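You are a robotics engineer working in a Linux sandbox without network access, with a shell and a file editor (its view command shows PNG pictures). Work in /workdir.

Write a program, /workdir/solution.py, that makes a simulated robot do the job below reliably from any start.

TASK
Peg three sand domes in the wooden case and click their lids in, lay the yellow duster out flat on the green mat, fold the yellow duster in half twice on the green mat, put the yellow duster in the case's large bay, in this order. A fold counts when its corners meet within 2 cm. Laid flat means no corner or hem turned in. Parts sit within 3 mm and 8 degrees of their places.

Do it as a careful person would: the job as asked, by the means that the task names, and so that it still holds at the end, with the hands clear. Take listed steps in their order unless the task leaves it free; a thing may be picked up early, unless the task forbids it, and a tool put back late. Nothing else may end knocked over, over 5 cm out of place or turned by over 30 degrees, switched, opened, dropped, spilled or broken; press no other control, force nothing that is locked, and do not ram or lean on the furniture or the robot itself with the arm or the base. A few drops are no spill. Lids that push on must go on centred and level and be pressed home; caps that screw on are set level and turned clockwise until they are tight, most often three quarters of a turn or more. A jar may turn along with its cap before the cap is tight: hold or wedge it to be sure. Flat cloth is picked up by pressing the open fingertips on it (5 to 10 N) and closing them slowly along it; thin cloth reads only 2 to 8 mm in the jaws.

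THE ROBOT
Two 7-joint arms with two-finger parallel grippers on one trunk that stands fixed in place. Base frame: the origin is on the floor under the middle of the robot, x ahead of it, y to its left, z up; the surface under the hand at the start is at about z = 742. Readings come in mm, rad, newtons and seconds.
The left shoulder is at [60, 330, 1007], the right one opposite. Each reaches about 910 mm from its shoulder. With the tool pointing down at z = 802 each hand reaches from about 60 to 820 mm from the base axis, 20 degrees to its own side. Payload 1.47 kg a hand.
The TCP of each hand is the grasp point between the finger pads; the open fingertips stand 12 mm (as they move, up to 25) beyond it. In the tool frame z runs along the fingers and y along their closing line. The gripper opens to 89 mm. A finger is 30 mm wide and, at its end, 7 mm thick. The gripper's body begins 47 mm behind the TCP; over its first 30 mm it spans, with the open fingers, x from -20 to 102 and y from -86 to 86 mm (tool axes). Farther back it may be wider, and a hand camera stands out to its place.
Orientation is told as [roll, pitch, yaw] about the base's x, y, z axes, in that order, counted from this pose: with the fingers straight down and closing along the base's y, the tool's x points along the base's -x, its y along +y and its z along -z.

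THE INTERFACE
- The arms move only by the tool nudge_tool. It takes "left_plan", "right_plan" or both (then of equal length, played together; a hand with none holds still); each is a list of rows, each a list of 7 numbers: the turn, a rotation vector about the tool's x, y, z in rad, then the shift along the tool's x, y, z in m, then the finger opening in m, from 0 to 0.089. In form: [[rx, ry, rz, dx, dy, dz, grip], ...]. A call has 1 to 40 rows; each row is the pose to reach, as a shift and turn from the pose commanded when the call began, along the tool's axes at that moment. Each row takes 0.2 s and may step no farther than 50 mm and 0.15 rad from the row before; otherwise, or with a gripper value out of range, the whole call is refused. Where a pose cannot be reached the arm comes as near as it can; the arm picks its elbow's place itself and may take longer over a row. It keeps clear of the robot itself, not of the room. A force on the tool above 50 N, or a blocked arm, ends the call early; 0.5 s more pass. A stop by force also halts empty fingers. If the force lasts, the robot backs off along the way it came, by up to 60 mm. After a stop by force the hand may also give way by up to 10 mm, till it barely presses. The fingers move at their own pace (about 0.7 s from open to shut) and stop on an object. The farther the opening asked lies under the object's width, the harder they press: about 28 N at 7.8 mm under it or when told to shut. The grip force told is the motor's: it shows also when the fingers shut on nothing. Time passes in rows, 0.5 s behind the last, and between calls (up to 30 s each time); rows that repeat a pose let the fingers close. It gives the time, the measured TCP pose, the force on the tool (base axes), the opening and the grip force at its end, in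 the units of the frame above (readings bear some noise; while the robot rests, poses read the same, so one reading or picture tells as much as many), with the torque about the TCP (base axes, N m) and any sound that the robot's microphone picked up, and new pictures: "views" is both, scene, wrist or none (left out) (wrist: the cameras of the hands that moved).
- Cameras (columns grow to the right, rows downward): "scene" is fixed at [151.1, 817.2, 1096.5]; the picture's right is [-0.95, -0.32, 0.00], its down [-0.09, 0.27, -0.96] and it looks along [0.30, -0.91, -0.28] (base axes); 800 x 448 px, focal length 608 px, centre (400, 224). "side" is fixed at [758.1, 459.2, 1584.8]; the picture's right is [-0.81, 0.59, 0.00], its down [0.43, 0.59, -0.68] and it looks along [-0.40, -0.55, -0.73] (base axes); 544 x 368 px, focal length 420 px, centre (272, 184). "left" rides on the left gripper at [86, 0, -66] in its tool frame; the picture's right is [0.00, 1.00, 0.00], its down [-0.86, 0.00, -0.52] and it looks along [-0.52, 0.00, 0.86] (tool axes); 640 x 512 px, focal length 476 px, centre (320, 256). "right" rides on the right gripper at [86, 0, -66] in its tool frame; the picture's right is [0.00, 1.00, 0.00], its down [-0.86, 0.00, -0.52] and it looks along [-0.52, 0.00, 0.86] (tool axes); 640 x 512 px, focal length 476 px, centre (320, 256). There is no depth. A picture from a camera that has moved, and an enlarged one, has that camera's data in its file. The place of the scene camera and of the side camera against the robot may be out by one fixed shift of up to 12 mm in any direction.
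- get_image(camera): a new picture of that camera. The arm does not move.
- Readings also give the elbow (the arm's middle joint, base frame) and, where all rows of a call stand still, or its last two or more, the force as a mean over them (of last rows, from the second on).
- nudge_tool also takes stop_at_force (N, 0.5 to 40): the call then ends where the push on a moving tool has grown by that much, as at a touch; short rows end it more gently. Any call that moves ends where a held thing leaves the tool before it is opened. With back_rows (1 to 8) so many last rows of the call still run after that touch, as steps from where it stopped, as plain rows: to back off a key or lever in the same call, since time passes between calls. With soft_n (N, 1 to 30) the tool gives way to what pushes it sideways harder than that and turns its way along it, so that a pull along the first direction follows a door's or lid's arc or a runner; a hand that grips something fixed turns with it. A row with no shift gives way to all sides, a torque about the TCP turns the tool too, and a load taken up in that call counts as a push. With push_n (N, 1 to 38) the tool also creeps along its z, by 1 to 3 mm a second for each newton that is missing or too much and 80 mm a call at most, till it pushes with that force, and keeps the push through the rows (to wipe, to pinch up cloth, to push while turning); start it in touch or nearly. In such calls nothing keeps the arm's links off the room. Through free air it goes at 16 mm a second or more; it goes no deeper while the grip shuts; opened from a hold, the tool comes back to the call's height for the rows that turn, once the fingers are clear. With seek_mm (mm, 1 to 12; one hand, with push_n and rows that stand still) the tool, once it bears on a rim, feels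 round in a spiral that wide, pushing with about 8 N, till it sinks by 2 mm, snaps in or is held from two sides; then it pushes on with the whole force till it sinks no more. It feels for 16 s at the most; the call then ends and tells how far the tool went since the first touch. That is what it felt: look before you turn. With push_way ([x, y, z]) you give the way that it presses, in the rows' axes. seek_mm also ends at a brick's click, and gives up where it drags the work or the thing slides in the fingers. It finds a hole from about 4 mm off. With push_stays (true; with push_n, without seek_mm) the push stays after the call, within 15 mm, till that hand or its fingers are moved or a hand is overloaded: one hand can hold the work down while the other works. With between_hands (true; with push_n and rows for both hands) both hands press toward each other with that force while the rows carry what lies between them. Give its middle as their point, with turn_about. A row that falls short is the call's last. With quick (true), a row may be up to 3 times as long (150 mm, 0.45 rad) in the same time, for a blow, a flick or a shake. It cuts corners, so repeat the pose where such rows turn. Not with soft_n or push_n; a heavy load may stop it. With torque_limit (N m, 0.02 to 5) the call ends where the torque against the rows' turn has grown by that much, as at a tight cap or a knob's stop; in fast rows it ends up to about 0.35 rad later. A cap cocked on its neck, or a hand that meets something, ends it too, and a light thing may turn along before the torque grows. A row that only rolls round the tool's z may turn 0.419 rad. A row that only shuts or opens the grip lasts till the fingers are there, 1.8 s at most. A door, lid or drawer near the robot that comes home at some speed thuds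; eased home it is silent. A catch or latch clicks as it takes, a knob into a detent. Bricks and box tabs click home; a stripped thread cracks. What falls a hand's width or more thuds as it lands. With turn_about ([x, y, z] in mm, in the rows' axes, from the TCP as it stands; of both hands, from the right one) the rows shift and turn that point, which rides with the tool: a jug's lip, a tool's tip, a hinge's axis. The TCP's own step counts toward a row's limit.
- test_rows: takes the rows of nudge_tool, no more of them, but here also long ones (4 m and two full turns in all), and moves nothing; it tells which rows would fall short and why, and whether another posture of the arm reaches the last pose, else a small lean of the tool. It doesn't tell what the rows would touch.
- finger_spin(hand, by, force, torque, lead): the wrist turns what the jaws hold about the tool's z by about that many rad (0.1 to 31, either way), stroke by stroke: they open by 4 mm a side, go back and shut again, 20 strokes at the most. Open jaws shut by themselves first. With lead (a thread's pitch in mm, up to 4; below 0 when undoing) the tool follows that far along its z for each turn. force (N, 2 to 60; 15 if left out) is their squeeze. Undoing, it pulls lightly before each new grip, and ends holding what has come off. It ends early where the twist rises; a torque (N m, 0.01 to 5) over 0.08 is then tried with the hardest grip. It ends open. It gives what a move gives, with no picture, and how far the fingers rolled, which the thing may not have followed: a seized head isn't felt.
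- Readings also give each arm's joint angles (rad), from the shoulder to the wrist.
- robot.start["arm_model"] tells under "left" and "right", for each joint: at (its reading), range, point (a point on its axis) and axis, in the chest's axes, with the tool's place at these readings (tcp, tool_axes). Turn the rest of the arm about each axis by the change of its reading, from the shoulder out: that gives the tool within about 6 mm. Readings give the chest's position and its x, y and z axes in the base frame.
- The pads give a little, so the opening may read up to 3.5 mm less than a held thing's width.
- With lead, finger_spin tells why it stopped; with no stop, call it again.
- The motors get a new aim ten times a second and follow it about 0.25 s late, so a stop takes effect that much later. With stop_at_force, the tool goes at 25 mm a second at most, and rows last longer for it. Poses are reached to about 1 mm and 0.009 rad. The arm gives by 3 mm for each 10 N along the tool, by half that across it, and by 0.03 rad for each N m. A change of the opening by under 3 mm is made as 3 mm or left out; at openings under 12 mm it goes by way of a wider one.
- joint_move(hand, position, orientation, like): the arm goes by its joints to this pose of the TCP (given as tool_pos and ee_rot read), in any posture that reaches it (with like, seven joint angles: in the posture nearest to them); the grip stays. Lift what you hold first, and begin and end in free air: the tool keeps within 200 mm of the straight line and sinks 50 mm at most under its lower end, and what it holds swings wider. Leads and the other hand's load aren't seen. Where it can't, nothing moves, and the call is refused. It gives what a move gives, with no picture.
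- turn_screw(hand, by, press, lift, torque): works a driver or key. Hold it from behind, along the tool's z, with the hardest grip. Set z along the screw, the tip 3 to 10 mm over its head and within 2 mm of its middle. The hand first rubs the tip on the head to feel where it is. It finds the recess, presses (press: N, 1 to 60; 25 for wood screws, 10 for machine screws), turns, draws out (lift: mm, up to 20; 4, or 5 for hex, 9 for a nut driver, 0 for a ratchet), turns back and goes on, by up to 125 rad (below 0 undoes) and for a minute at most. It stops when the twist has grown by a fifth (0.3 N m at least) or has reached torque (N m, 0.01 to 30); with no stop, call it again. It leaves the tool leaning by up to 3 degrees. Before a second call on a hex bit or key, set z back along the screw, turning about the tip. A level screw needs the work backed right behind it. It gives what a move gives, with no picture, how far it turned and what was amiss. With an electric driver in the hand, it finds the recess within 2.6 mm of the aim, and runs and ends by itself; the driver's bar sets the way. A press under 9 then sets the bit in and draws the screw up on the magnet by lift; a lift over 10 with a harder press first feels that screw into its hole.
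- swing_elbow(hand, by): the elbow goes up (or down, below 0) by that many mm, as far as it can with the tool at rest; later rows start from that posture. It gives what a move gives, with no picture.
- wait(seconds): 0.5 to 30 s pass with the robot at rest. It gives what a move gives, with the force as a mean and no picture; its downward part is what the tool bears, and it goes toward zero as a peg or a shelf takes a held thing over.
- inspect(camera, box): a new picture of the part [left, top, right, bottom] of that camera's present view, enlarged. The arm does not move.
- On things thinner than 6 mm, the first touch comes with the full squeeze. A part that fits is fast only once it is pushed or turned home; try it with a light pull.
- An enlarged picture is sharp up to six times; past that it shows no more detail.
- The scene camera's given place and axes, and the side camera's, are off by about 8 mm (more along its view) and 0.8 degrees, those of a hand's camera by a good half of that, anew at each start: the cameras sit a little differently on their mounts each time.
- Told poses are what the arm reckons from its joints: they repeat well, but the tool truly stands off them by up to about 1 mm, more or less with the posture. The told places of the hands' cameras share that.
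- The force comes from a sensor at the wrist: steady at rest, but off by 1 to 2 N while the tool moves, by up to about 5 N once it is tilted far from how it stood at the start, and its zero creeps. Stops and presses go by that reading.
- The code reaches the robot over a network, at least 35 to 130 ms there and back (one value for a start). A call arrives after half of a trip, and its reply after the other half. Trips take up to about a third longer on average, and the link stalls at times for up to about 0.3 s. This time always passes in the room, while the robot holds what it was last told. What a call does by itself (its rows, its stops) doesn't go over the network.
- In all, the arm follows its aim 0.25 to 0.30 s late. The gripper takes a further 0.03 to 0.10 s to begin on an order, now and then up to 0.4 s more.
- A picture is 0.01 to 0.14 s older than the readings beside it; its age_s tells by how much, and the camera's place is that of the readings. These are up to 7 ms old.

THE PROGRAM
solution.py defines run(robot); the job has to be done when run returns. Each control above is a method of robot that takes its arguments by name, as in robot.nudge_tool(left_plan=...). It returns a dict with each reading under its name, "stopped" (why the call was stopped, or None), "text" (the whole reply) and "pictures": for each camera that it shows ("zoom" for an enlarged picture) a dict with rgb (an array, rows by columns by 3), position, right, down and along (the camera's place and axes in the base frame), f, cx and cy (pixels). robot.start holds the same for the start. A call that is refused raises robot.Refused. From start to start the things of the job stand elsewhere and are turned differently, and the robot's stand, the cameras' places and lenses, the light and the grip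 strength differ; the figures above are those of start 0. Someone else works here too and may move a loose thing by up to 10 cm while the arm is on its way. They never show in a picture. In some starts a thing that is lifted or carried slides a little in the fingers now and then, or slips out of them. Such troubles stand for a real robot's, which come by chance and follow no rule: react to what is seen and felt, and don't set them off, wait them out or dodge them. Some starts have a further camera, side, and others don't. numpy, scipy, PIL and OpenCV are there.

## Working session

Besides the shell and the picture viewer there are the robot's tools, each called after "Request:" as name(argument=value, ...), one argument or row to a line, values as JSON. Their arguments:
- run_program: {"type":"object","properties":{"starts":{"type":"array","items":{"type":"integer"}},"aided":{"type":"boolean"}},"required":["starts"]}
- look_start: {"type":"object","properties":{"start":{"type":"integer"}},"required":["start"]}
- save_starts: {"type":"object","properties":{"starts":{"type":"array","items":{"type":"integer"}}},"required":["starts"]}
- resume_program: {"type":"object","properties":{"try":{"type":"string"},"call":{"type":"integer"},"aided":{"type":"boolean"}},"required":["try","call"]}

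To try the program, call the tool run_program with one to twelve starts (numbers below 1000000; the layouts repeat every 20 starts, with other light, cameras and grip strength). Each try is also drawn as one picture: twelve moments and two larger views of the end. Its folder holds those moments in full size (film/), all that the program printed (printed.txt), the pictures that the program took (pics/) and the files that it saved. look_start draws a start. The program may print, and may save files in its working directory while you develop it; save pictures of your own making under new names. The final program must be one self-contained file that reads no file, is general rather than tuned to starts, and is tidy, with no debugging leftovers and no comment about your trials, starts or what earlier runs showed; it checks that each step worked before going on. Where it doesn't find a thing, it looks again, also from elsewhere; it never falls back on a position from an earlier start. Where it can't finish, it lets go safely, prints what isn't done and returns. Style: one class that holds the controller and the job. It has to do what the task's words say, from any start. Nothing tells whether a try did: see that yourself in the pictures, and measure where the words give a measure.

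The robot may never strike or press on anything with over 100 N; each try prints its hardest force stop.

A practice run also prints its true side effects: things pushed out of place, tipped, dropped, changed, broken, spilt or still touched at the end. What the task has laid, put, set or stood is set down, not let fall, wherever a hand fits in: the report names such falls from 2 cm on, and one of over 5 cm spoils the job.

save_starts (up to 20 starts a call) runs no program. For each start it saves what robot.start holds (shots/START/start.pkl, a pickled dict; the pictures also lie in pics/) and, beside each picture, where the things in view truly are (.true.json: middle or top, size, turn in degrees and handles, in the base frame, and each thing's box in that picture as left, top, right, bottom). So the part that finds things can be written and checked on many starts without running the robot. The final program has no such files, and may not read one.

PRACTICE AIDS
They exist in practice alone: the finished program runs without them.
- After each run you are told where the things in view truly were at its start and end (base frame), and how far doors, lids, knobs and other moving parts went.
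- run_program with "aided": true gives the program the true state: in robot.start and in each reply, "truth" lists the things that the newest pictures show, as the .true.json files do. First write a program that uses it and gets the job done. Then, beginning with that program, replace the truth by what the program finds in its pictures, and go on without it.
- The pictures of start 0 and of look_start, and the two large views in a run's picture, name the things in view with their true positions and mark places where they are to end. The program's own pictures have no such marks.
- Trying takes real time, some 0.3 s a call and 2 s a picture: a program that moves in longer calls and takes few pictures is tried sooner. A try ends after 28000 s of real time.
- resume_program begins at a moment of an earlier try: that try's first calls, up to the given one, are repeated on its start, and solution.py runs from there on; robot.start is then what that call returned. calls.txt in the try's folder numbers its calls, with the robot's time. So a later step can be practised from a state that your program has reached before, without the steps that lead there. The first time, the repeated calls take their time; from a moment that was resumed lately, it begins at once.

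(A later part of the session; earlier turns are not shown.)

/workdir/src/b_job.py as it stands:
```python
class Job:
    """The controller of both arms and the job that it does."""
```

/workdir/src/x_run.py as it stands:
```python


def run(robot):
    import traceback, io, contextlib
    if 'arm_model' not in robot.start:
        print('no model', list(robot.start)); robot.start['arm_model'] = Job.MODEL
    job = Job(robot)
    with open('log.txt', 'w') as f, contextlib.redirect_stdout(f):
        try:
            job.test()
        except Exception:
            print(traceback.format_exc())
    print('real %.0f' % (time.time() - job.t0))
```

View /tmp/m.png

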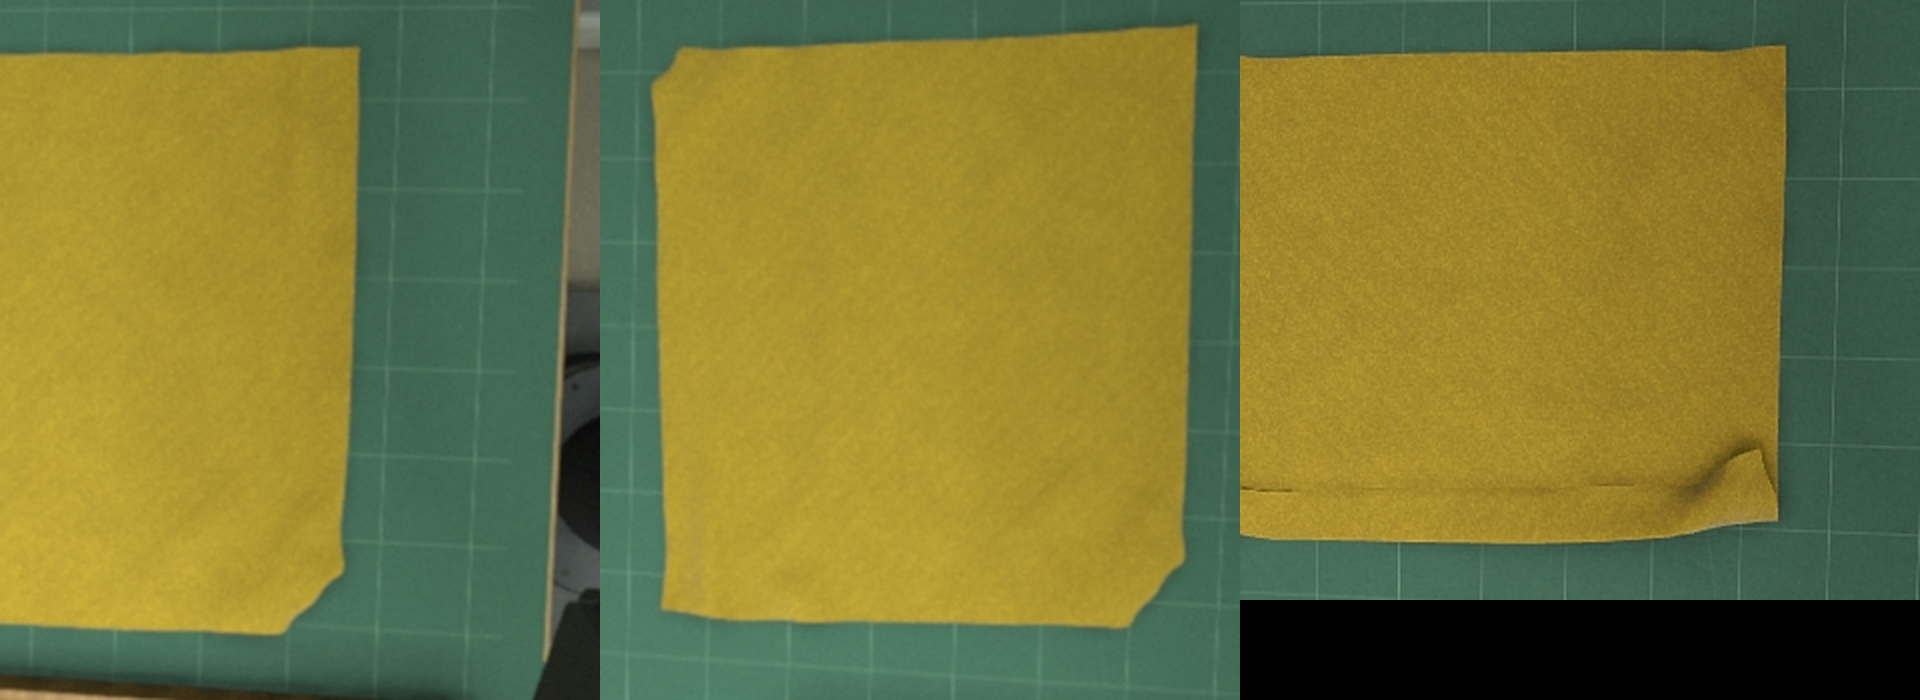

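```bash
cd /workdir; cp src/e_cloth.py tmp/e_cloth_040.py; cat src/d_0survey.py
```

```text
    # ------------------------------------------------------------------ finding the things

    def mat_mask(self, pic):
        red, blue, light = self.tints(pic, 2.0)
        return ((abs(red) < 0.15) & (abs(blue) < 0.15) & (light > -0.8)).astype(np.uint8)

    def grid_pixels(self, pic):
        """Pixels on the lines of the mat's grid."""
        mat = cv2.erode(self.mat_mask(pic), np.ones((11, 11), np.uint8)) > 0
        smooth = cv2.GaussianBlur(np.log(pic['rgb'].astype(np.float32).mean(2) + 3), (0, 0), 1.5)
        xx, yy, xy = (cv2.Sobel(smooth, -1, *d) for d in ((2, 0), (0, 2), (1, 1)))
        ridge = np.hypot((xx - yy) / 2, xy) - (xx + yy) / 2
        pixels = np.argwhere(mat & (ridge > np.percentile(ridge[mat], 96)))[:, ::-1]
        return pixels[np.linspace(0, len(pixels) - 1, 1500).astype(int)]

    def calibrate(self, pics):
        """Finds how the cameras sit on the hands: all pictures must show one and the same square grid on the mat."""
        pixels = [self.grid_pixels(pic) for pic in pics]

        def on_mat(x):
            errors = dict(zip(HANDS, x[:12].reshape(2, 6)))
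            return [on_plane(self.mounted(pic, errors[pic['hand']]), uv, TABLE) for pic, uv in zip(pics, pixels)]

        def off_grid(x):
            return wrap(local(np.concatenate(on_mat(x)), grid + x[12:] * [1, 1, 0.001]), GRID)

        def wave(angle):
            return np.exp(2j * np.pi / GRID * local(first, np.r_[first.mean(0)[:2], angle])).mean(0)

        x = np.zeros(15)
        first = on_mat(x)[0]
        angle = max(np.arange(-0.8, 0.8, 0.01), key=lambda a: abs(wave(a)).sum())
        grid = np.r_[placed(np.angle(wave(angle)) * GRID / 2 / np.pi, np.r_[first.mean(0)[:2], angle]), angle]
        for gate in (14, 8, 4, 2.5, 2):
            off = abs(off_grid(x))
            on_line = (off < gate) & (off[:, ::-1] > gate)
            x = least_squares(lambda x: np.r_[off_grid(x)[on_line] / 2, x[:12] / np.tile(np.repeat([3, 5], 3), 2)], x,
                              loss='soft_l1', max_nfev=5).x
        self.log('CAL', np.round(x, 1).tolist(), np.round(np.median(abs(off_grid(x)).min(1).reshape(-1, 1500), 1), 2))  #dbg
        self.mounts = dict(zip(HANDS, x[:12].reshape(2, 6)))

    def plan_view(self, pic, layers, z, cell):
        """The places of a grid of cells at height z, and layers of a picture at these places (zero where unseen)."""
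        middle = on_plane(pic, [pic['cx'], pic['cy']], z)
        steps = np.arange(-0.85, 0.85, cell / norm(middle - pic['position'])) * norm(middle - pic['position'])
        places = middle + np.stack(np.meshgrid(steps, steps, [0], indexing='ij'), -1)[:, :, 0]
        pixels = project(pic, places).astype(np.float32)
        seen = self.in_view(pic, pixels)
        return places, np.stack([cv2.remap(layer.astype(np.float32), pixels, None, cv2.INTER_LINEAR) * seen for layer in layers], -1)

    def mat_corner(self, pics):
        """The near right corner of as much of the mat as the pictures show."""
        seen = []
        for pic in pics:
            mat = cv2.morphologyEx(self.mat_mask(pic), cv2.MORPH_OPEN, np.ones((15, 15), np.uint8))
            labels = cv2.connectedComponents(mat)[1]
            seen.append(on_plane(pic, np.argwhere(labels == np.bincount(labels[labels > 0]).argmax())[::7, ::-1], TABLE))
        return np.percentile(np.concatenate(seen)[:, :2], 0.02, axis=0)

    def find_box(self, pic, half, top, pattern, turn):
        """The pose of the box whose pattern (weights of wood and of maroon at its own places) fits the picture best,
        and how well it fits. The box is taken to lie beside the case, once that is known."""
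        red, blue, _ = self.tints(pic)
        wood = (abs(red - 0.62) < 0.22) & (blue > -0.42)
        places, layers = self.plan_view(pic, [1.0 * wood - self.mat_mask(pic), red > 0.84], top - 4, 4.0)
        if half is BOARD_HALF:
            layers[(abs(local(places, self.case)) < CASE_HALF + 10).all(-1)] = 0
        steps = np.arange(-55, 56) * 4.0
        around, best = np.stack(np.meshgrid(steps, steps, indexing='ij'), -1), (-1, None)
        for angle in np.arange(-turn / 2, turn / 2, 0.06):
            weights = np.stack(pattern(local(around, np.array([0, 0, angle]))), -1).astype(np.float32)
            scores = sum(cv2.filter2D(layers[..., k], -1, weights[..., k], borderType=cv2.BORDER_CONSTANT) for k in (0, 1))
            score = scores.max() / (abs(weights[..., 0]).sum() + np.maximum(weights[..., 1], 0).sum())
            if score > best[0]:
                best = score, np.r_[places.reshape(-1, 3)[scores.argmax(), :2], angle]
        return self.refine_box(pic, half, top, best[1]), best[0]

    def refine_box(self, pic, half, top, pose):
        """Draws the outline of a box that stands on the mat onto the picture's edges."""
        ways = np.repeat([[1, 0], [0, 1], [-1, 0], [0, -1]], 40, 0)
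        points = (ways + ways[:, ::-1] * np.tile(np.linspace(-0.93, 0.93, 40), 4)[:, None]) * half
        mat = self.mat_mask(pic)
        for reach in (4, 3, 2, 1.5, 1, 1):
            xy, out = placed(points, pose), placed(ways, pose) - pose[:2]
            facing = ((pic['position'][:2] - xy) * out).sum(1) > 0
            edge = np.c_[xy, np.where(facing, TABLE, top)]
            along = project(pic, edge + np.cross(UP, np.c_[out, 0 * facing])) - project(pic, edge)
            pixels, normals = project(pic, edge), unit(along) @ [[0, 1], [-1, 0]]
            scale = ((project(pic, edge + np.c_[out, 0 * facing]) - pixels) * normals).sum(1)
            off, weight = self.nearest_edges(pic, pixels, normals, reach * abs(scale).mean(), 1.0)
            beyond = (pixels + normals * (scale * 9)[:, None]).astype(np.float32)
            weight = weight * self.in_view(pic, pixels) * cv2.remap(mat, beyond[None], None, cv2.INTER_NEAREST)[0]
            rows = np.r_[np.c_[out, cross(xy - pose[:2], out), off / scale] * weight[:, None], np.diag([0.3, 0.3, 30, 0])]
            pose = pose + np.linalg.lstsq(rows[:, :3], rows[:, 3], rcond=None)[0]
        return pose

    def find_case(self, pic):
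        def pattern(xy):
            body, near = ((abs(xy) < CASE_HALF + margin).all(-1) for margin in (0, 25))
            bay = (abs(xy - [PEG_OFFSET, 0]) < [PEG_BAY_HALF, BAY_HALF]).all(-1)
            return 1.0 * (body & ~bay) - (near & ~body), 4.0 * bay - 1.0 * (near & ~bay)

        return self.find_box(pic, CASE_HALF, CASE_TOP, pattern, 2 * np.pi)

    def find_board(self, pic):
        def pattern(xy):
            body, near = ((abs(xy) < BOARD_HALF + margin).all(-1) for margin in (0, 30))
            return 2.0 * body - near, 0.0 * body

        return self.find_box(pic, BOARD_HALF, BOARD_TOP, pattern, np.pi)

    def spots_of(self, pic, layer, z, inner, outer, least):
        """The places on the mat round which a layer is higher at the inner radius than at the outer, on most sides;
        the strongest first."""
        places, view = self.plan_view(pic, [layer, np.ones_like(layer)], z, 1.0)
        view = cv2.GaussianBlur(view, (0, 0), 1.8)
        inside, around = (np.stack([np.roll(view, np.round(r * heading(a)).astype(int), (0, 1)) for a in np.arange(12) * np.pi / 6])
                          for r in (inner, outer))
        steps = np.sort((inside[..., 0] - around[..., 0]) * around[..., 1], 0)
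        scores = steps[1:5].mean(0) * (places[..., 0] > self.mat[0] + 8)
        found = []
        while scores.max() > least:
            found.append(places.reshape(-1, 3)[scores.argmax()])
            scores[norm(places - found[-1]) < 1.2 * outer] = 0
        return found

    def free_places(self, pic, room):
        """Places with so much bare mat all round them."""
        places, mat = self.plan_view(pic, [self.mat_mask(pic)], TABLE, 5.0)
        return places[5 * cv2.distanceTransform((mat[..., 0] > 0.5).astype(np.uint8), cv2.DIST_L2, 3) > room]

    def survey(self):
        """Looks at the mat from far and near with both hands, for the cameras' true places and the room to work in."""
        aims = {'left': at([430, 210], TABLE), 'right': at([490, -200], TABLE)}
        for h in HANDS:
            self.posture(h, *self.view_pose(h, aims[h], 560, -1.5 * np.pi))
        self.shift(HANDS, 0, grip=89)
        pics = [self.picture(h, 'A') for h in HANDS]
        self.mat = self.mat_corner(pics)
        self.case = self.find_case(pics[0])[0]
        self.travel({'left': (*self.view_pose('left', at(self.case[:2] + [0, 230], TABLE), 380, -np.pi), 89),
                     'right': (*self.view_pose('right', at([500, self.case[1] - 500], TABLE), 450, -np.pi), 89)})
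        pics += [self.picture(h, 'B') for h in HANDS]
        self.mat = self.mat_corner(pics)
        self.wall = self.mat[1] - 30
        self.near_x = max(self.mat[0] + 25, 330 + 0.5 * max(0, self.wall + 620))
        self.left_y = self.case[1] - 170
        for h, aside in zip(HANDS, (280, -300)):
            free = np.concatenate([self.free_places(pic, 60) for pic in pics if pic['hand'] == h])
            if len(free):
                aims[h] = free[norm(free[:, :2] - [520, self.case[1] + aside]).argmin()]
        for turn in (1.4, -1.4):
            self.travel({h: (*self.view_pose(h, aims[h], far, self.easy_yaw(h, aims[h]) + turn, CAMERA_TILT), 89)
                         for h, far in zip(HANDS, (190, 240))})
            pics += [self.picture(h, 'C') for h in HANDS]
        self.calibrate(pics)
        self.log('mat', np.round(self.mat), 'near', self.near_x)  #dbg

    def look_over(self, attempt=0):
        """Finds the case and the board from above, and the likely places of loose domes and lids.
        Later attempts look from elsewhere."""
        aside = np.array([0, 90]) + (attempt > 0) * 90 * heading(2.4 * attempt)
        for _ in range(3):
            pose = self.view_pose('left', at(self.case[:2] + aside, TABLE), 540, -1.5 * np.pi)
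            self.travel({'left': (*pose, 89), 'right': self.rest_pose('right')}, 860)
            self.tidy_arm('left')
            pic = self.picture('left', 'over')
            case, score = self.find_case(pic)
            if score > 0.6:
                break
            aside = np.array([0, 0]) if aside.any() else self.random.uniform(-150, 150, 2)
            self.case = case if score > 0.35 else self.case
        else:
            raise Trouble('the case is not to be seen')
        self.case = case
        board, score = self.find_board(pic)
        self.board = board if score > 0.45 else None
        self.free = self.free_places(pic, 50)
        red, blue, light = self.tints(pic)
        pale = (np.clip(blue / 0.35 + 0.85, 0, 1) * (light > 0.1) * (abs(red - 0.48) < 0.23)).astype(np.float32)
        domes = self.spots_of(pic, light + np.maximum(red - 0.4, 0) < -1.15, TABLE + 24, 14, 33, 0.2)
        lids = self.spots_of(pic, cv2.morphologyEx(pale, cv2.MORPH_OPEN, np.ones((3, 3))), TABLE + 10, 3, 11, 0.18)
        pegs = [self.peg(k) for k in range(3)]
        lids = [p for p in lids if all(norm(np.cross(p - d, unit(d - pic['position']))) > 24 for d in domes)
                and all(norm(p - peg) > 17 for peg in pegs)]
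        domes = [p for p in domes if all(norm(p - peg) > 30 for peg, has in zip(pegs, self.pegged) if has)]
        self.loose = {'dome': domes, 'lid': lids}
        self.log('OVER case', np.round(self.case, 2).tolist(), 'board', np.round(board, 2).tolist(), {k: [np.round(p[:2]).astype(int).tolist() for p in v] for k, v in self.loose.items()})  #dbg

    def peg(self, k):
        return at(placed([PEG_OFFSET, PEG_ROW[k]], self.case), PEG_TOP)
```

```bash
cd /workdir; ls src tools; wc -l src/*; cat tools/build.sh
```

```text
src:
a_head.py
a_solid.py
b_job.py
b_motion.py
c_fit.py
c_vision.py
d_0survey.py
d_1parts.py
e_cloth.py
e_fold.py
x_cloth.py
x_flip.py
x_fold.py
x_full.py
x_grip.py
x_parts.py
x_pinch.py
x_run.py
x_scoop.py
x_survey.py
x_touch.py
y_state.py
z_debug.py

tools:
build.sh
cal.py
coarse.py
dims.py
dims2.py
fits.py
foldgeo.py
grasps.py
grid.py
kin.py
mock.py
mock2.py
mockflip.py
mockfold.py
montage.py
pinches.py
pr.sh
prof.py
seq.py
spots.py
state.py
util.py
   143 src/a_head.py
    26 src/a_solid.py
     3 src/b_job.py
   279 src/b_motion.py
   116 src/c_fit.py
   133 src/c_vision.py
   192 src/d_0survey.py
   331 src/d_1parts.py
   414 src/e_cloth.py
   300 src/e_fold.py
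    22 src/x_cloth.py
    88 src/x_flip.py
    26 src/x_fold.py
    45 src/x_full.py
    52 src/x_grip.py
    18 src/x_parts.py
    47 src/x_pinch.py
    13 src/x_run.py
     8 src/x_scoop.py
    42 src/x_survey.py
    31 src/x_touch.py
     2 src/y_state.py
    87 src/z_debug.py
  2418 total
#!/bin/bash
# build.sh experiment-file
cd /workdir/src; cat a_head.py a_solid.py b_job.py b_motion.py c_vision.py c_fit.py $(ls d_*.py 2>/dev/null) $(ls e_*.py) z_debug.py y_state.py $1 x_run.py > ../solution.py; python3 -c "import ast;ast.parse(open('/workdir/solution.py').read())"
```

```bash
cd /workdir; cat src/e_cloth.py
```

```text
    # ------------------------------------------------------------------ the duster: looking and pinching

    def rest_pose(self, hand):
        side = 1 if hand == 'left' else -1
        place = np.array([480.0, self.case[1] + 290 if side > 0 else max(self.wall + 230, self.case[1] - 400), 1040.0])
        return place, np.array([self.easy_yaw(hand, place), 0, 0]), 89

    def find_duster(self, name='top'):
        """Looks down on the mat beside the case, and again from elsewhere until the whole duster shows."""
        over = np.array([self.near_x + 180, self.case[1] - 305])
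        for attempt in range(5):
            pose = self.view_pose('right', at(over, TABLE), 560, -1.5 * np.pi)
            self.travel({'left': self.rest_pose('left'), 'right': (*pose, 89)}, 860)
            for h in HANDS:
                self.tidy_arm(h)
            self.open_wide('right')
            shape = self.duster_shape(self.picture('right', name))
            self.cloth_truth()  #dbg
            if shape is not None and shape.cut is None:
                return shape
            self.log('look again', None if shape is None else shape.cut)  #dbg
            aim = shape.cut if shape is not None else self.case[:2] + [100 * attempt - 100, -100]
            over = over + unit(aim - over) * 90
        raise Trouble('the duster is not to be seen whole')

    @staticmethod
    def spot(xy, ridge, inward, opening=40, play=0.0, lean=0.0, cant=0.0, least=1.8, anchored=False, spread=False):
        """A place to pinch: the way its ridge will run (give or take play), the way into the cloth, the hand's lean
        along the ridge and into the cloth, and the least thickness to expect. Anchored, the inner finger stays put;
        with spread the ridge is smoothed out afterwards."""
        return SimpleNamespace(xy=xy, ridge=ridge, inward=inward, opening=opening, play=play, lean=lean, cant=cant,
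                               least=least, anchored=anchored, spread=spread, shut=xy + anchored * inward * opening / 2)

    def pinch_poses(self, hand, spot):
        """The ways in which a hand can stand on a spot with its fingers' faces along the spot's ridge."""
        found = []
        easy = self.easy_yaw(hand, spot.xy)
        tips = UP * tip_length(spot.opening)
        fingers = tips + [[x, s * (spot.opening / 2 + y), z] for x in (-16, 16) for s in (-1, 1) for y, z in ((8, 0), (20, -25))]
        for half_turn, off in itertools.product((0, 1, -1), (0, 0.25, -0.25, 0.5, -0.5, 0.8, -0.8, 1.2, -1.2, 1.57)):
            if abs(off) <= spot.play:
                yaw = easy + wrap(spot.ridge - easy, np.pi) + half_turn * np.pi + off
                cant = spot.cant * spot.inward
                pose = self.best_pose(hand, at(spot.xy, TABLE), yaw, cant + spot.lean * heading(spot.ridge + off),
                                      cant + np.outer(np.arange(-12, 16) * -0.05, heading(yaw)))
                pose.cost = 2 * pose.cost + abs(off) + 0.15 * abs(yaw - easy)
                axes = axes_of(pose.attitude)
                pose.place = pose.place + axes @ (FINGERTIP - tips)
                outer = pose.place + fingers @ axes.T
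                if pose.lack < 6 and (self.ground(outer[:, :2], 6) <= np.maximum(outer[:, 2], TABLE)).all():
                    found.append(pose)
        return sorted(found, key=lambda pose: pose.cost)[:5]

    def hover(self, openings, ways, clear=45):
        """Brings the hands over the first poses of their ways, ready to follow them."""
        self.travel({h: (*self.free_pose(h, way[0].place + UP * clear, way[0].attitude), openings[h]) for h, way in ways.items()}, 850)
        for h, way in ways.items():
            self.mind_elbow(h, [(pose.place, pose.attitude) for pose in way] + [(way[-1].place + UP * 60, way[-1].attitude)])

    def gather(self, poses, openings, drifts):
        """Presses the open fingertips down at these poses, shuts them slowly and lifts them a little. Meanwhile each
        hand moves by its drift times the way of a finger."""
        hands = list(poses)
        self.play({h: [(pose.place + UP * 25, pose.attitude, openings[h]), (pose.place + UP * 5, None, None)]
                   for h, pose in poses.items()}, step=25)
        self.shift(hands, 0, push_n=8, hold=3)
        self.say('press', hands)  #dbg
        steps = int(max(openings[h] for h in hands) // 9)
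        self.play({h: [(self.place[h] + drifts[h] * (openings[h] - w) / 2, None, w)
                       for w in np.linspace(openings[h], 12, steps)[1:]] for h in hands}, hold=1, push_n=8)
        stalled = hands
        for rise, drift in ((self.mode['rise'], 5), (3, 0), (3, 0)):
            self.play({h: [(self.place[h] + UP * rise + drifts[h] * drift, None, 7), (None, None, None), (None, None, 0)] for h in stalled})
            self.say('shut', stalled)  #dbg
            stalled = [h for h in stalled if self.read(h, 'finger_force') < 14 and self.read(h, 'width') > 5]
            if not stalled:
                break
        self.lift(hands, 25)
        self.say('lifted', hands)  #dbg

    def pinch(self, spots, ways, clear=45, tries=3):
        """Pinches up a ridge of cloth at each spot; a hand that misses tries again, wider and farther in."""
        hands = list(spots)
        self.hover({h: spots[h].opening for h in hands}, ways, clear)
        for h, spot in spots.items():
            spot.outer = -np.sign(axes_of(ways[h][0].attitude)[:2, 1] @ spot.inward)
        for attempt in range(tries):
            self.gather({h: SimpleNamespace(place=ways[h][0].place + at(spots[h].inward * 4 * attempt, 0), attitude=ways[h][0].attitude)
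                         for h in hands}, {h: min(spots[h].opening + 8 * attempt, 88) for h in hands},
                        {h: -self.outward(h, spots[h]) * spots[h].anchored for h in hands})
            hands = [h for h in hands if self.read(h, 'width') < 1.8]
            if not hands:
                return
            self.log('MISS', hands)  #dbg
            thin = {h: spots[h] for h in hands if self.holds(h)}
            if thin:
                self.shift(thin, -UP * 24, step=13)
                self.spread(thin)
        raise Trouble('a pinch missed')

    def outward(self, hand, spot):
        return axes_of(self.attitude[hand])[:, 1] * spot.outer

    def lift(self, hands, by):
        """Raises the hands, also where something slips from them on the way."""
        try:
            self.shift(hands, UP * by, step=15)
        except Trouble as trouble:
            if 'left the tool' not in str(trouble):
                raise

    def holds(self, hand):
        return self.grip[hand] < 5 and self.read(hand, 'width') > 0.6

    def spread(self, spots):
        """Undoes pinches: the fingers press and open, the outer one alone where the spot is to be spread outward."""
        self.shift(spots, 0, push_n=4, hold=3)
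        self.play({h: [(self.place[h] + self.outward(h, spot) * spot.spread * w / 2, None, w)
                       for w in np.linspace(14, min(spot.opening + 8, 89), 4)] for h, spot in spots.items()}, hold=1, push_n=4)

    def release(self, spots, onward):
        """Lets go of cloth that lies: ridges are spread out, or else tipped over in the way of the drag."""
        spread = {h: spot for h, spot in spots.items() if spot.spread}
        rest = {h: spot for h, spot in spots.items() if not spot.spread}
        self.play({h: [(self.place[h] - UP * 10 - self.outward(h, spot) * self.mode['tuck'] * spot.spread, None, None)]
                   for h, spot in spots.items()}, step=7)
        if spread:
            self.spread(spread)
        if rest:
            self.play({h: [(None, None, 20), (self.place[h] + UP * 6, None, None),
                           (self.place[h] + at(onward * spot.opening * 0.55, 9), None, None)] for h, spot in rest.items()}, step=14)
        if self.mode['film']: self.true_corners('open'); [self.zoom(h, self.fingertip(h), 50, 'open') for h in spots]  #dbg
        self.lift(list(spots), 45)

    def let_go(self):
        """Lays whatever cloth the hands still hold on the middle of the mat, opens them and lifts them clear."""
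        holding = [h for h in HANDS if self.holds(h)]
        if len(holding) == 1 and self.fingertip(holding[0])[2] > TABLE + 120:
            other = HANDS[holding[0] == 'left']
            self.travel({other: self.rest_pose(other)}, 860)
            above = at([self.near_x + 170, self.left_y - 130], self.fingertip(holding[0])[2])
            pose = self.best_pose(holding[0], above, self.attitude[holding[0]][0])
            self.play({holding[0]: [(pose.place, pose.attitude, None)]}, step=35)
        for h in holding:
            tip = self.fingertip(h)
            pose = self.best_pose(h, at(tip, self.ground(tip[:2], 25) + 25), self.attitude[h][0])
            self.play({h: [(pose.place, pose.attitude, None)]}, step=35)
        for h in holding:
            self.shift([h], 0, grip=30, hold=1)
            self.lift([h], 45)

    # ------------------------------------------------------------------ the duster: laying

    def lay_by_one(self, spot):
        """Hangs the duster from one spot and drags it out on the mat, so that a corner trails on the left.
        Gives the place where the hand let go, or None if the spot is out of reach."""
        start, end = np.array([self.near_x + 50, self.left_y - 15]), np.array([self.near_x + 290, self.left_y - 360])
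        best = None
        for pose in self.pinch_poses('right', spot):
            yaw = pose.attitude[0]
            turn = np.clip(self.easy_yaw('right', end) - yaw, -1, 1)
            way = [self.best_pose('right', tip, yaw + turn * s) for s, tip in
                   ((0.2, at(spot.xy, TABLE + 230)), (1, at(start, TABLE + 455)),
                    (1, at((start + end) / 2, TABLE + 230)), (1, at(end, TABLE + 18)))]
            cost = pose.cost + sum(p.cost for p in way) / 4
            if max(p.lack for p in way) < 15 and (best is None or cost < best[0]):
                best = cost, pose, way
        if best is None:
            return None
        _, pose, way = best
        self.pinch({'right': spot}, {'right': [pose] + way}, clear=90)
        self.play({'right': [(p.place, p.attitude, None) for p in way[:2]]}, hold=2)
        self.play({'right': [(p.place, p.attitude, None) for p in way[2:]]}, step=38)
        self.say('laid', ['right'])  #dbg
        self.release({'right': spot}, unit(end - start))
        return end

    @staticmethod
    def lay(middle, angle, drag, length, longest=0.0, from_left=False, floor=TABLE, lean=0.0, clear=0.0):
        """Where a two-handed lay ends, the way it is dragged, and the length that hangs below the hands."""
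        return SimpleNamespace(middle=np.asarray(middle, float), angle=angle, drag=np.asarray(drag, float), length=length,
                               longest=longest, from_left=from_left, floor=floor, lean=lean, clear=clear)

    @staticmethod
    def stations(held, lay, span):
        """The stations from the pinch up to where the cloth hangs, and from there down to where it lies."""
        middle, angle = (held['left'] + held['right']) / 2, bearing(held['left'] - held['right'])
        turn = wrap(lay.angle - angle)
        end = lay.middle - heading(lay.angle) * (span / 2 if lay.from_left else 0)
        hang = end - lay.drag * (lay.length + (10 if lay.clear else 30))
        top = lay.floor + lay.length + 22 + lay.clear
        up = [(middle + (hang - middle) * onward ** 2, angle + turn * onward, TABLE + 25 + (top - TABLE - 25) * rise, turn * onward)
              for onward, rise in (((0, 0.6), (0.2, 1), (0.7, 1), (1, 1)) if lay.clear else ((0.25, 0.34), (0.5, 0.68), (0.75, 1), (1, 1)))]
        down = [(hang + (end - hang) * s, angle + turn, lay.floor + height, turn) for s, height in
                ((0, lay.length + 22), (0.33, lay.length * 0.7), (0.66, lay.length * 0.36), (0.9, 28), (1, 13))]
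        return up, down

    def pair_way(self, yaws, stations, span, lean):
        """Both hands' poses at stations (middle, direction from right to left, height, turn from the pinch)."""
        way = {}
        for h, sign in zip(HANDS, (1, -1)):
            if h in yaws:
                way[h] = [self.best_pose(h, at(middle + sign * heading(angle) * span / 2, z), yaws[h] + turn,
                                         -sign * lean * heading(angle)) for middle, angle, z, turn in stations]
        return way

    def plan_pair(self, spots, lay=None):
        """Chooses how two hands stand on their spots so that both can follow the whole lay; None if they cannot."""
        held = {h: spots[h].shut for h in HANDS}
        near = norm(held['left'] - held['right'])
        choices = {}
        for h in HANDS:
            choices[h] = []
            for pose in self.pinch_poses(h, spots[h]):
                way = [pose]
                for part, span in enumerate((near, max(near, lay.longest - 8)) if lay else ()):
                    way += self.pair_way({h: pose.attitude[0]}, self.stations(held, lay, span)[part], span, lay.lean)[h]
                if max(p.lack for p in way) < 15:
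                    choices[h].append((pose.cost + np.mean([p.cost for p in way]), way))
        best = None
        for (left_cost, left), (right_cost, right) in itertools.product(*choices.values()):
            gap = min(self.arms_gap(a, b) for a, b in zip(left, right))
            cost = left_cost + right_cost + max(20 - gap, 0) / 20
            if gap > -10 and (best is None or cost < best.cost):
                best = SimpleNamespace(cost=cost, gap=gap, spots=spots, lay=lay, ways={'left': left, 'right': right})
        return best

    def lay_by_two(self, plan, slack=1.0):
        """Pinches, hangs the duster taut between the hands and drags it down onto its place."""
        spots, lay = plan.spots, plan.lay
        self.log('plan cost %.2f gap %.0f' % (plan.cost, plan.gap))  #dbg
        self.pinch(spots, plan.ways)
        yaws = {h: plan.ways[h][0].attitude[0] for h in HANDS}
        held = {h: self.fingertip(h)[:2] for h in HANDS}
        span = norm(held['left'] - held['right']) - slack

        def follow(stations, **options):
            way = self.pair_way(yaws, stations, span, lay.lean)
            self.play({h: [(p.place, p.attitude, None) for p in way[h]] for h in HANDS}, **options)
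            if not all(self.holds(h) for h in HANDS):
                raise Trouble('the duster slipped')

        up = self.stations(held, lay, max(span, lay.longest - 40))[0]
        follow(up, step=40, hold=1)
        self.say('up', HANDS)  #dbg
        if lay.longest > span:
            slack, span = span, lay.longest
            follow(up[-1:], stop_at_force=2.5)
            self.say('taut from %.0f to %.0f' % (slack, norm(self.fingertip('left') - self.fingertip('right'))), HANDS)  #dbg
            span = max(slack, norm(self.fingertip('left') - self.fingertip('right')) - 8)
        down = self.stations(held, lay, span)[1]
        follow(down[:1], hold=2)
        if self.mode['film']: self.picture('left', 'hang'); self.picture('right', 'hang'); self.cloth_truth()  #dbg
        follow(down[1:], step=32)
        self.say('laid', HANDS)  #dbg
        self.release(spots, lay.drag)

    def both_ways(self, a, b):
        """Two places as (left hand's, right hand's), the likelier order first."""
        middle = (a.point + b.point) / 2
        across = perp(sum(unit(middle - self.shoulder[h][:2]) for h in HANDS))
        return [(a, b), (b, a)][::1 if (a.point - b.point) @ across > 0 else -1]

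    # ------------------------------------------------------------------ the duster: unfolding

    def tip_near(self, shape, index):
        """The outline's tip at this index, or a blunt one made there."""
        point = shape.line[index]
        near = [t for t in shape.tips if norm(t.point - point) < 22]
        if not near:
            near = [SimpleNamespace(index=index, point=point, real=0.0, blunt=10.0, inward=unit(shape.centre - point))]
            shape.tips += near
        return min(near, key=lambda t: norm(t.point - point))

    def plan_ends(self, shape, head):
        """A lay by the corner that trailed behind one hand and by the duster's other end."""
        first = self.tip_near(shape, np.argmax(norm(shape.line - head)))
        last = self.tip_near(shape, np.argmax(norm(shape.line - first.point)))
        for left, right in self.both_ways(first, last):
            across = unit(left.point - right.point)
            spots = {h: self.spot(t.point + unit(t.inward + s * across) * 28, bearing(across), s * across, play=1.57)
                     for h, t, s in (('left', left, -1), ('right', right, 1))}
            plan = self.plan_pair(spots, self.lay([self.near_x + 25, self.left_y - 20], np.pi / 2, [-1, 0], 0.92 * SIDE,
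                                                  1.35 * SIDE, from_left=True))
            if plan:
                plan.likely = [(np.array([1, 0]), 1.0)] + [
                    (unit([-0.3, s]), 0.8 if t is first else 0.35) for t, s in ((left, 1), (right, -1))]
                return plan
        return None

    def plan_hem(self, shape, likely):
        """A lay by two neighbouring corners. The outline's tips may be where a fold meets a hem; likely tells in
        which ways the last lay has put true corners outermost, and how surely."""
        openness = np.clip((shape.area / DUSTER.prod() - 0.5) / 0.3, 0.25, 0.8)
        known = [(self.tip_near(shape, np.argmax(shape.line @ way)), value) for way, value in likely]
        for tip in shape.tips:
            tip.trust = max([openness * tip.real] + [value + 0.3 * tip.real for t, value in known if t is tip])
        found = []
        for a, b in itertools.permutations(shape.tips, 2):
            between = np.roll(shape.line, -a.index, 0)[:(b.index - a.index) % len(shape.line)]
            chord = norm(b.point - a.point)
            if 0.6 * SIDE < chord < 1.12 * SIDE and 2 * len(between) < 1.4 * chord:
                bow = abs(cross(between - a.point, unit(b.point - a.point))).max()
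                found.append((a.trust + b.trust - bow / 80 - max(abs(chord - 0.97 * SIDE) - 20, 0) / 100, a, b))
        for score, a, b in sorted(found, key=lambda f: -f[0]):
            self.log('hem', np.round(a.point), np.round(b.point), round(score, 2), round(a.real, 1), round(b.real, 1))  #dbg
            inward = perp(unit(b.point - a.point))
            plans = [self.plan_drag(left, right, inward) for left, right in self.both_ways(a, b) if score > 0.7]
            if any(plans):
                return min(filter(None, plans), key=lambda plan: plan.cost + 0.5 * plan.lay.drag[0])
        return None

    def plan_drag(self, left, right, inward):
        """A lay with the hem ahead and the same face up: turned over, the duster would keep its hem folded back."""
        across = unit(left.point - right.point)
        onward = np.sign(cross(across, inward))
        spots = {'left': self.corner_spot(left, -across, inward), 'right': self.corner_spot(right, across, inward)}
        x = self.near_x + 15 if onward < 0 else max(self.near_x - 25, self.mat[0] + 20) + SIDE + 15
        plan = self.plan_pair(spots, self.lay([x, self.left_y - SIDE / 2 - 8], np.pi / 2, [onward, 0], SIDE - 15, SIDE - 20))
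        if plan:
            plan.likely = [(unit([-onward, s]), 0.7) for s in (0.8, -0.8)] + [
                (unit([onward, s]), min(0.4, 0.4 * tip.trust)) for tip, s in ((left, 1), (right, -1))]
        return plan

    def corner_spot(self, tip, along, inward):
        kind, w = self.mode['ridge'], self.mode['opening']
        if tip.real > 0.5 and kind == 'across':
            return self.spot(tip.corner + along * (10 + w / 2) + inward * 15, bearing(inward), along, w, play=0.5, anchored=True, spread=True)
        if tip.real > 0.5 and kind == 'along':
            return self.spot(tip.corner + along * 17 + inward * (10 + w / 2), bearing(along), inward, w, play=0.5, spread=True)
        if tip.real > 0.5:
            into = unit(along + inward)
            return self.spot(tip.corner + into * (17 + w / 2), bearing(perp(into)), into, w, play=0.8, anchored=True, spread=True)
        into = unit(2 * tip.inward + inward + along)
        return self.spot(tip.point + into * 32, bearing(perp(into)), into, play=1.2, anchored=True, spread=True)

    def single_spots(self, shape):
        """Spots to hang the duster from: the outline's far tips, then any part of its rim."""
        for tip in sorted(shape.tips, key=lambda t: -norm(t.point - shape.centre) * self.random.uniform(0.6, 1)):
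            yield self.spot(tip.point + tip.inward * 26, bearing(tip.inward), tip.inward, play=1.57)
        for point in sorted(shape.line[::15], key=lambda p: norm(p - [450, self.left_y - 150])):
            inward = unit(shape.centre - point)
            yield self.spot(point + inward * 26, bearing(inward), inward, play=1.57)

    def pull_hem(self, square, way):
        """Presses two fingertips on the corners of the hem that faces this way, and draws them outward and apart."""
        k = int(np.argmax((square.corners + np.roll(square.corners, -1, 0)) @ way))
        corners = np.roll(square.corners, -k, 0)
        inward = perp(unit(corners[1] - corners[0]))
        ends = [SimpleNamespace(point=p, blunt=b) for p, b in zip(corners[:2], np.roll(square.blunt, -k))]
        left, right = self.both_ways(*ends)[0]
        across = unit(left.point - right.point)
        spots = {h: self.spot(end.point + unit(inward - s * across) * (17 + end.blunt), bearing(inward), inward, 0, play=0.8)
                 for h, end, s in (('left', left, 1), ('right', right, -1))}
        plan = self.plan_pair(spots)
        if plan is None:
            return False
        room = corners[:2, 0].min() - self.near_x + 5 if way[0] < 0 else self.near_x + 410 - corners[:2, 0].max()
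        onward = -inward * np.clip(room, 0, 75)
        apart = across * (max(square.sides[k - 2] - square.sides[k], 0) + left.blunt + right.blunt + 8) / 2
        for h, s in zip(HANDS, (1, -1)):
            attitude = plan.ways[h][0].attitude
            plan.ways[h].append(self.best_pose(h, at(spots[h].xy + onward + s * apart, TABLE), attitude[0], attitude[1:],
                                               np.outer(np.arange(-15, 16) * 0.05, heading(attitude[0]))))
        self.hover(dict.fromkeys(HANDS, 0), plan.ways)
        self.play({h: [(start.place + UP * 5, start.attitude, None)] for h, (start, _) in plan.ways.items()}, step=22)
        self.shift(HANDS, 0, push_n=4, hold=3)
        self.say('press', HANDS)  #dbg
        self.play({h: [(self.place[h] + end.place - start.place, end.attitude, None)] for h, (start, end) in plan.ways.items()},
                  step=12, hold=1, push_n=4)
        self.say('pulled', HANDS)  #dbg
        self.lift(HANDS, 45)
        return True

    @staticmethod
    def flaw(square):
        """By how many mm the outline falls short of that of a flat rectangle."""
        if square is None:
            return np.inf
        return max(square.wavy, square.blunt.max() - 2, abs(square.sides[:2] - square.sides[2:]).max() / 2, square.skew / 5,
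                   DUSTER.sum() + 4 - square.sides.sum() / 2)

    def flatten(self):
        """Works the duster open by turns of hanging and dragging it, then smooths it; gives its outline."""
        head, likely, pulls, tries = None, [], [1, -1], 0
        for _ in range(self.mode['rounds']):
            try:
                shape = self.find_duster()
                square = self.square_of(shape)
                flaw = self.flaw(square)
                self.log('ROUND after %.0f' % flaw, 'area', round(shape.area), square and ('sides', np.round(square.sides).tolist(), 'wavy', round(square.wavy), 'blunt', np.round(square.blunt).tolist(), 'skew', round(square.skew)))  #dbg
                if flaw < 7:
                    return square
                if pulls and flaw < (15 if pulls[0] < 0 else 55) + 10 and self.pull_hem(square, np.array([pulls.pop(0), 0])):
                    self.log('DO pull')  #dbg
                    continue
                tries = 0 if shape.area > 0.7 * DUSTER.prod() else tries
                if head is not None:
                    plan, slack = self.plan_ends(shape, head), 25
                else:
                    plan, slack = self.plan_hem(shape, likely) if tries < 3 else None, 4
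                self.log('DO', 'one' if plan is None else 'hem%+d' % plan.lay.drag[0] if head is None else 'ends')  #dbg
                head, likely, pulls = None, [], []
                if plan:
                    tries += 1
                    self.lay_by_two(plan, slack)
                    likely, pulls = plan.likely, [1, -1] if plan.lay.drag[0] < 0 else []
                else:
                    tries = 0
                    head = next((end for end in map(self.lay_by_one, self.single_spots(shape)) if end is not None), None)
            except Trouble as trouble:
                self.log('TROUBLE', trouble)  #dbg
                self.let_go()
        return None
```

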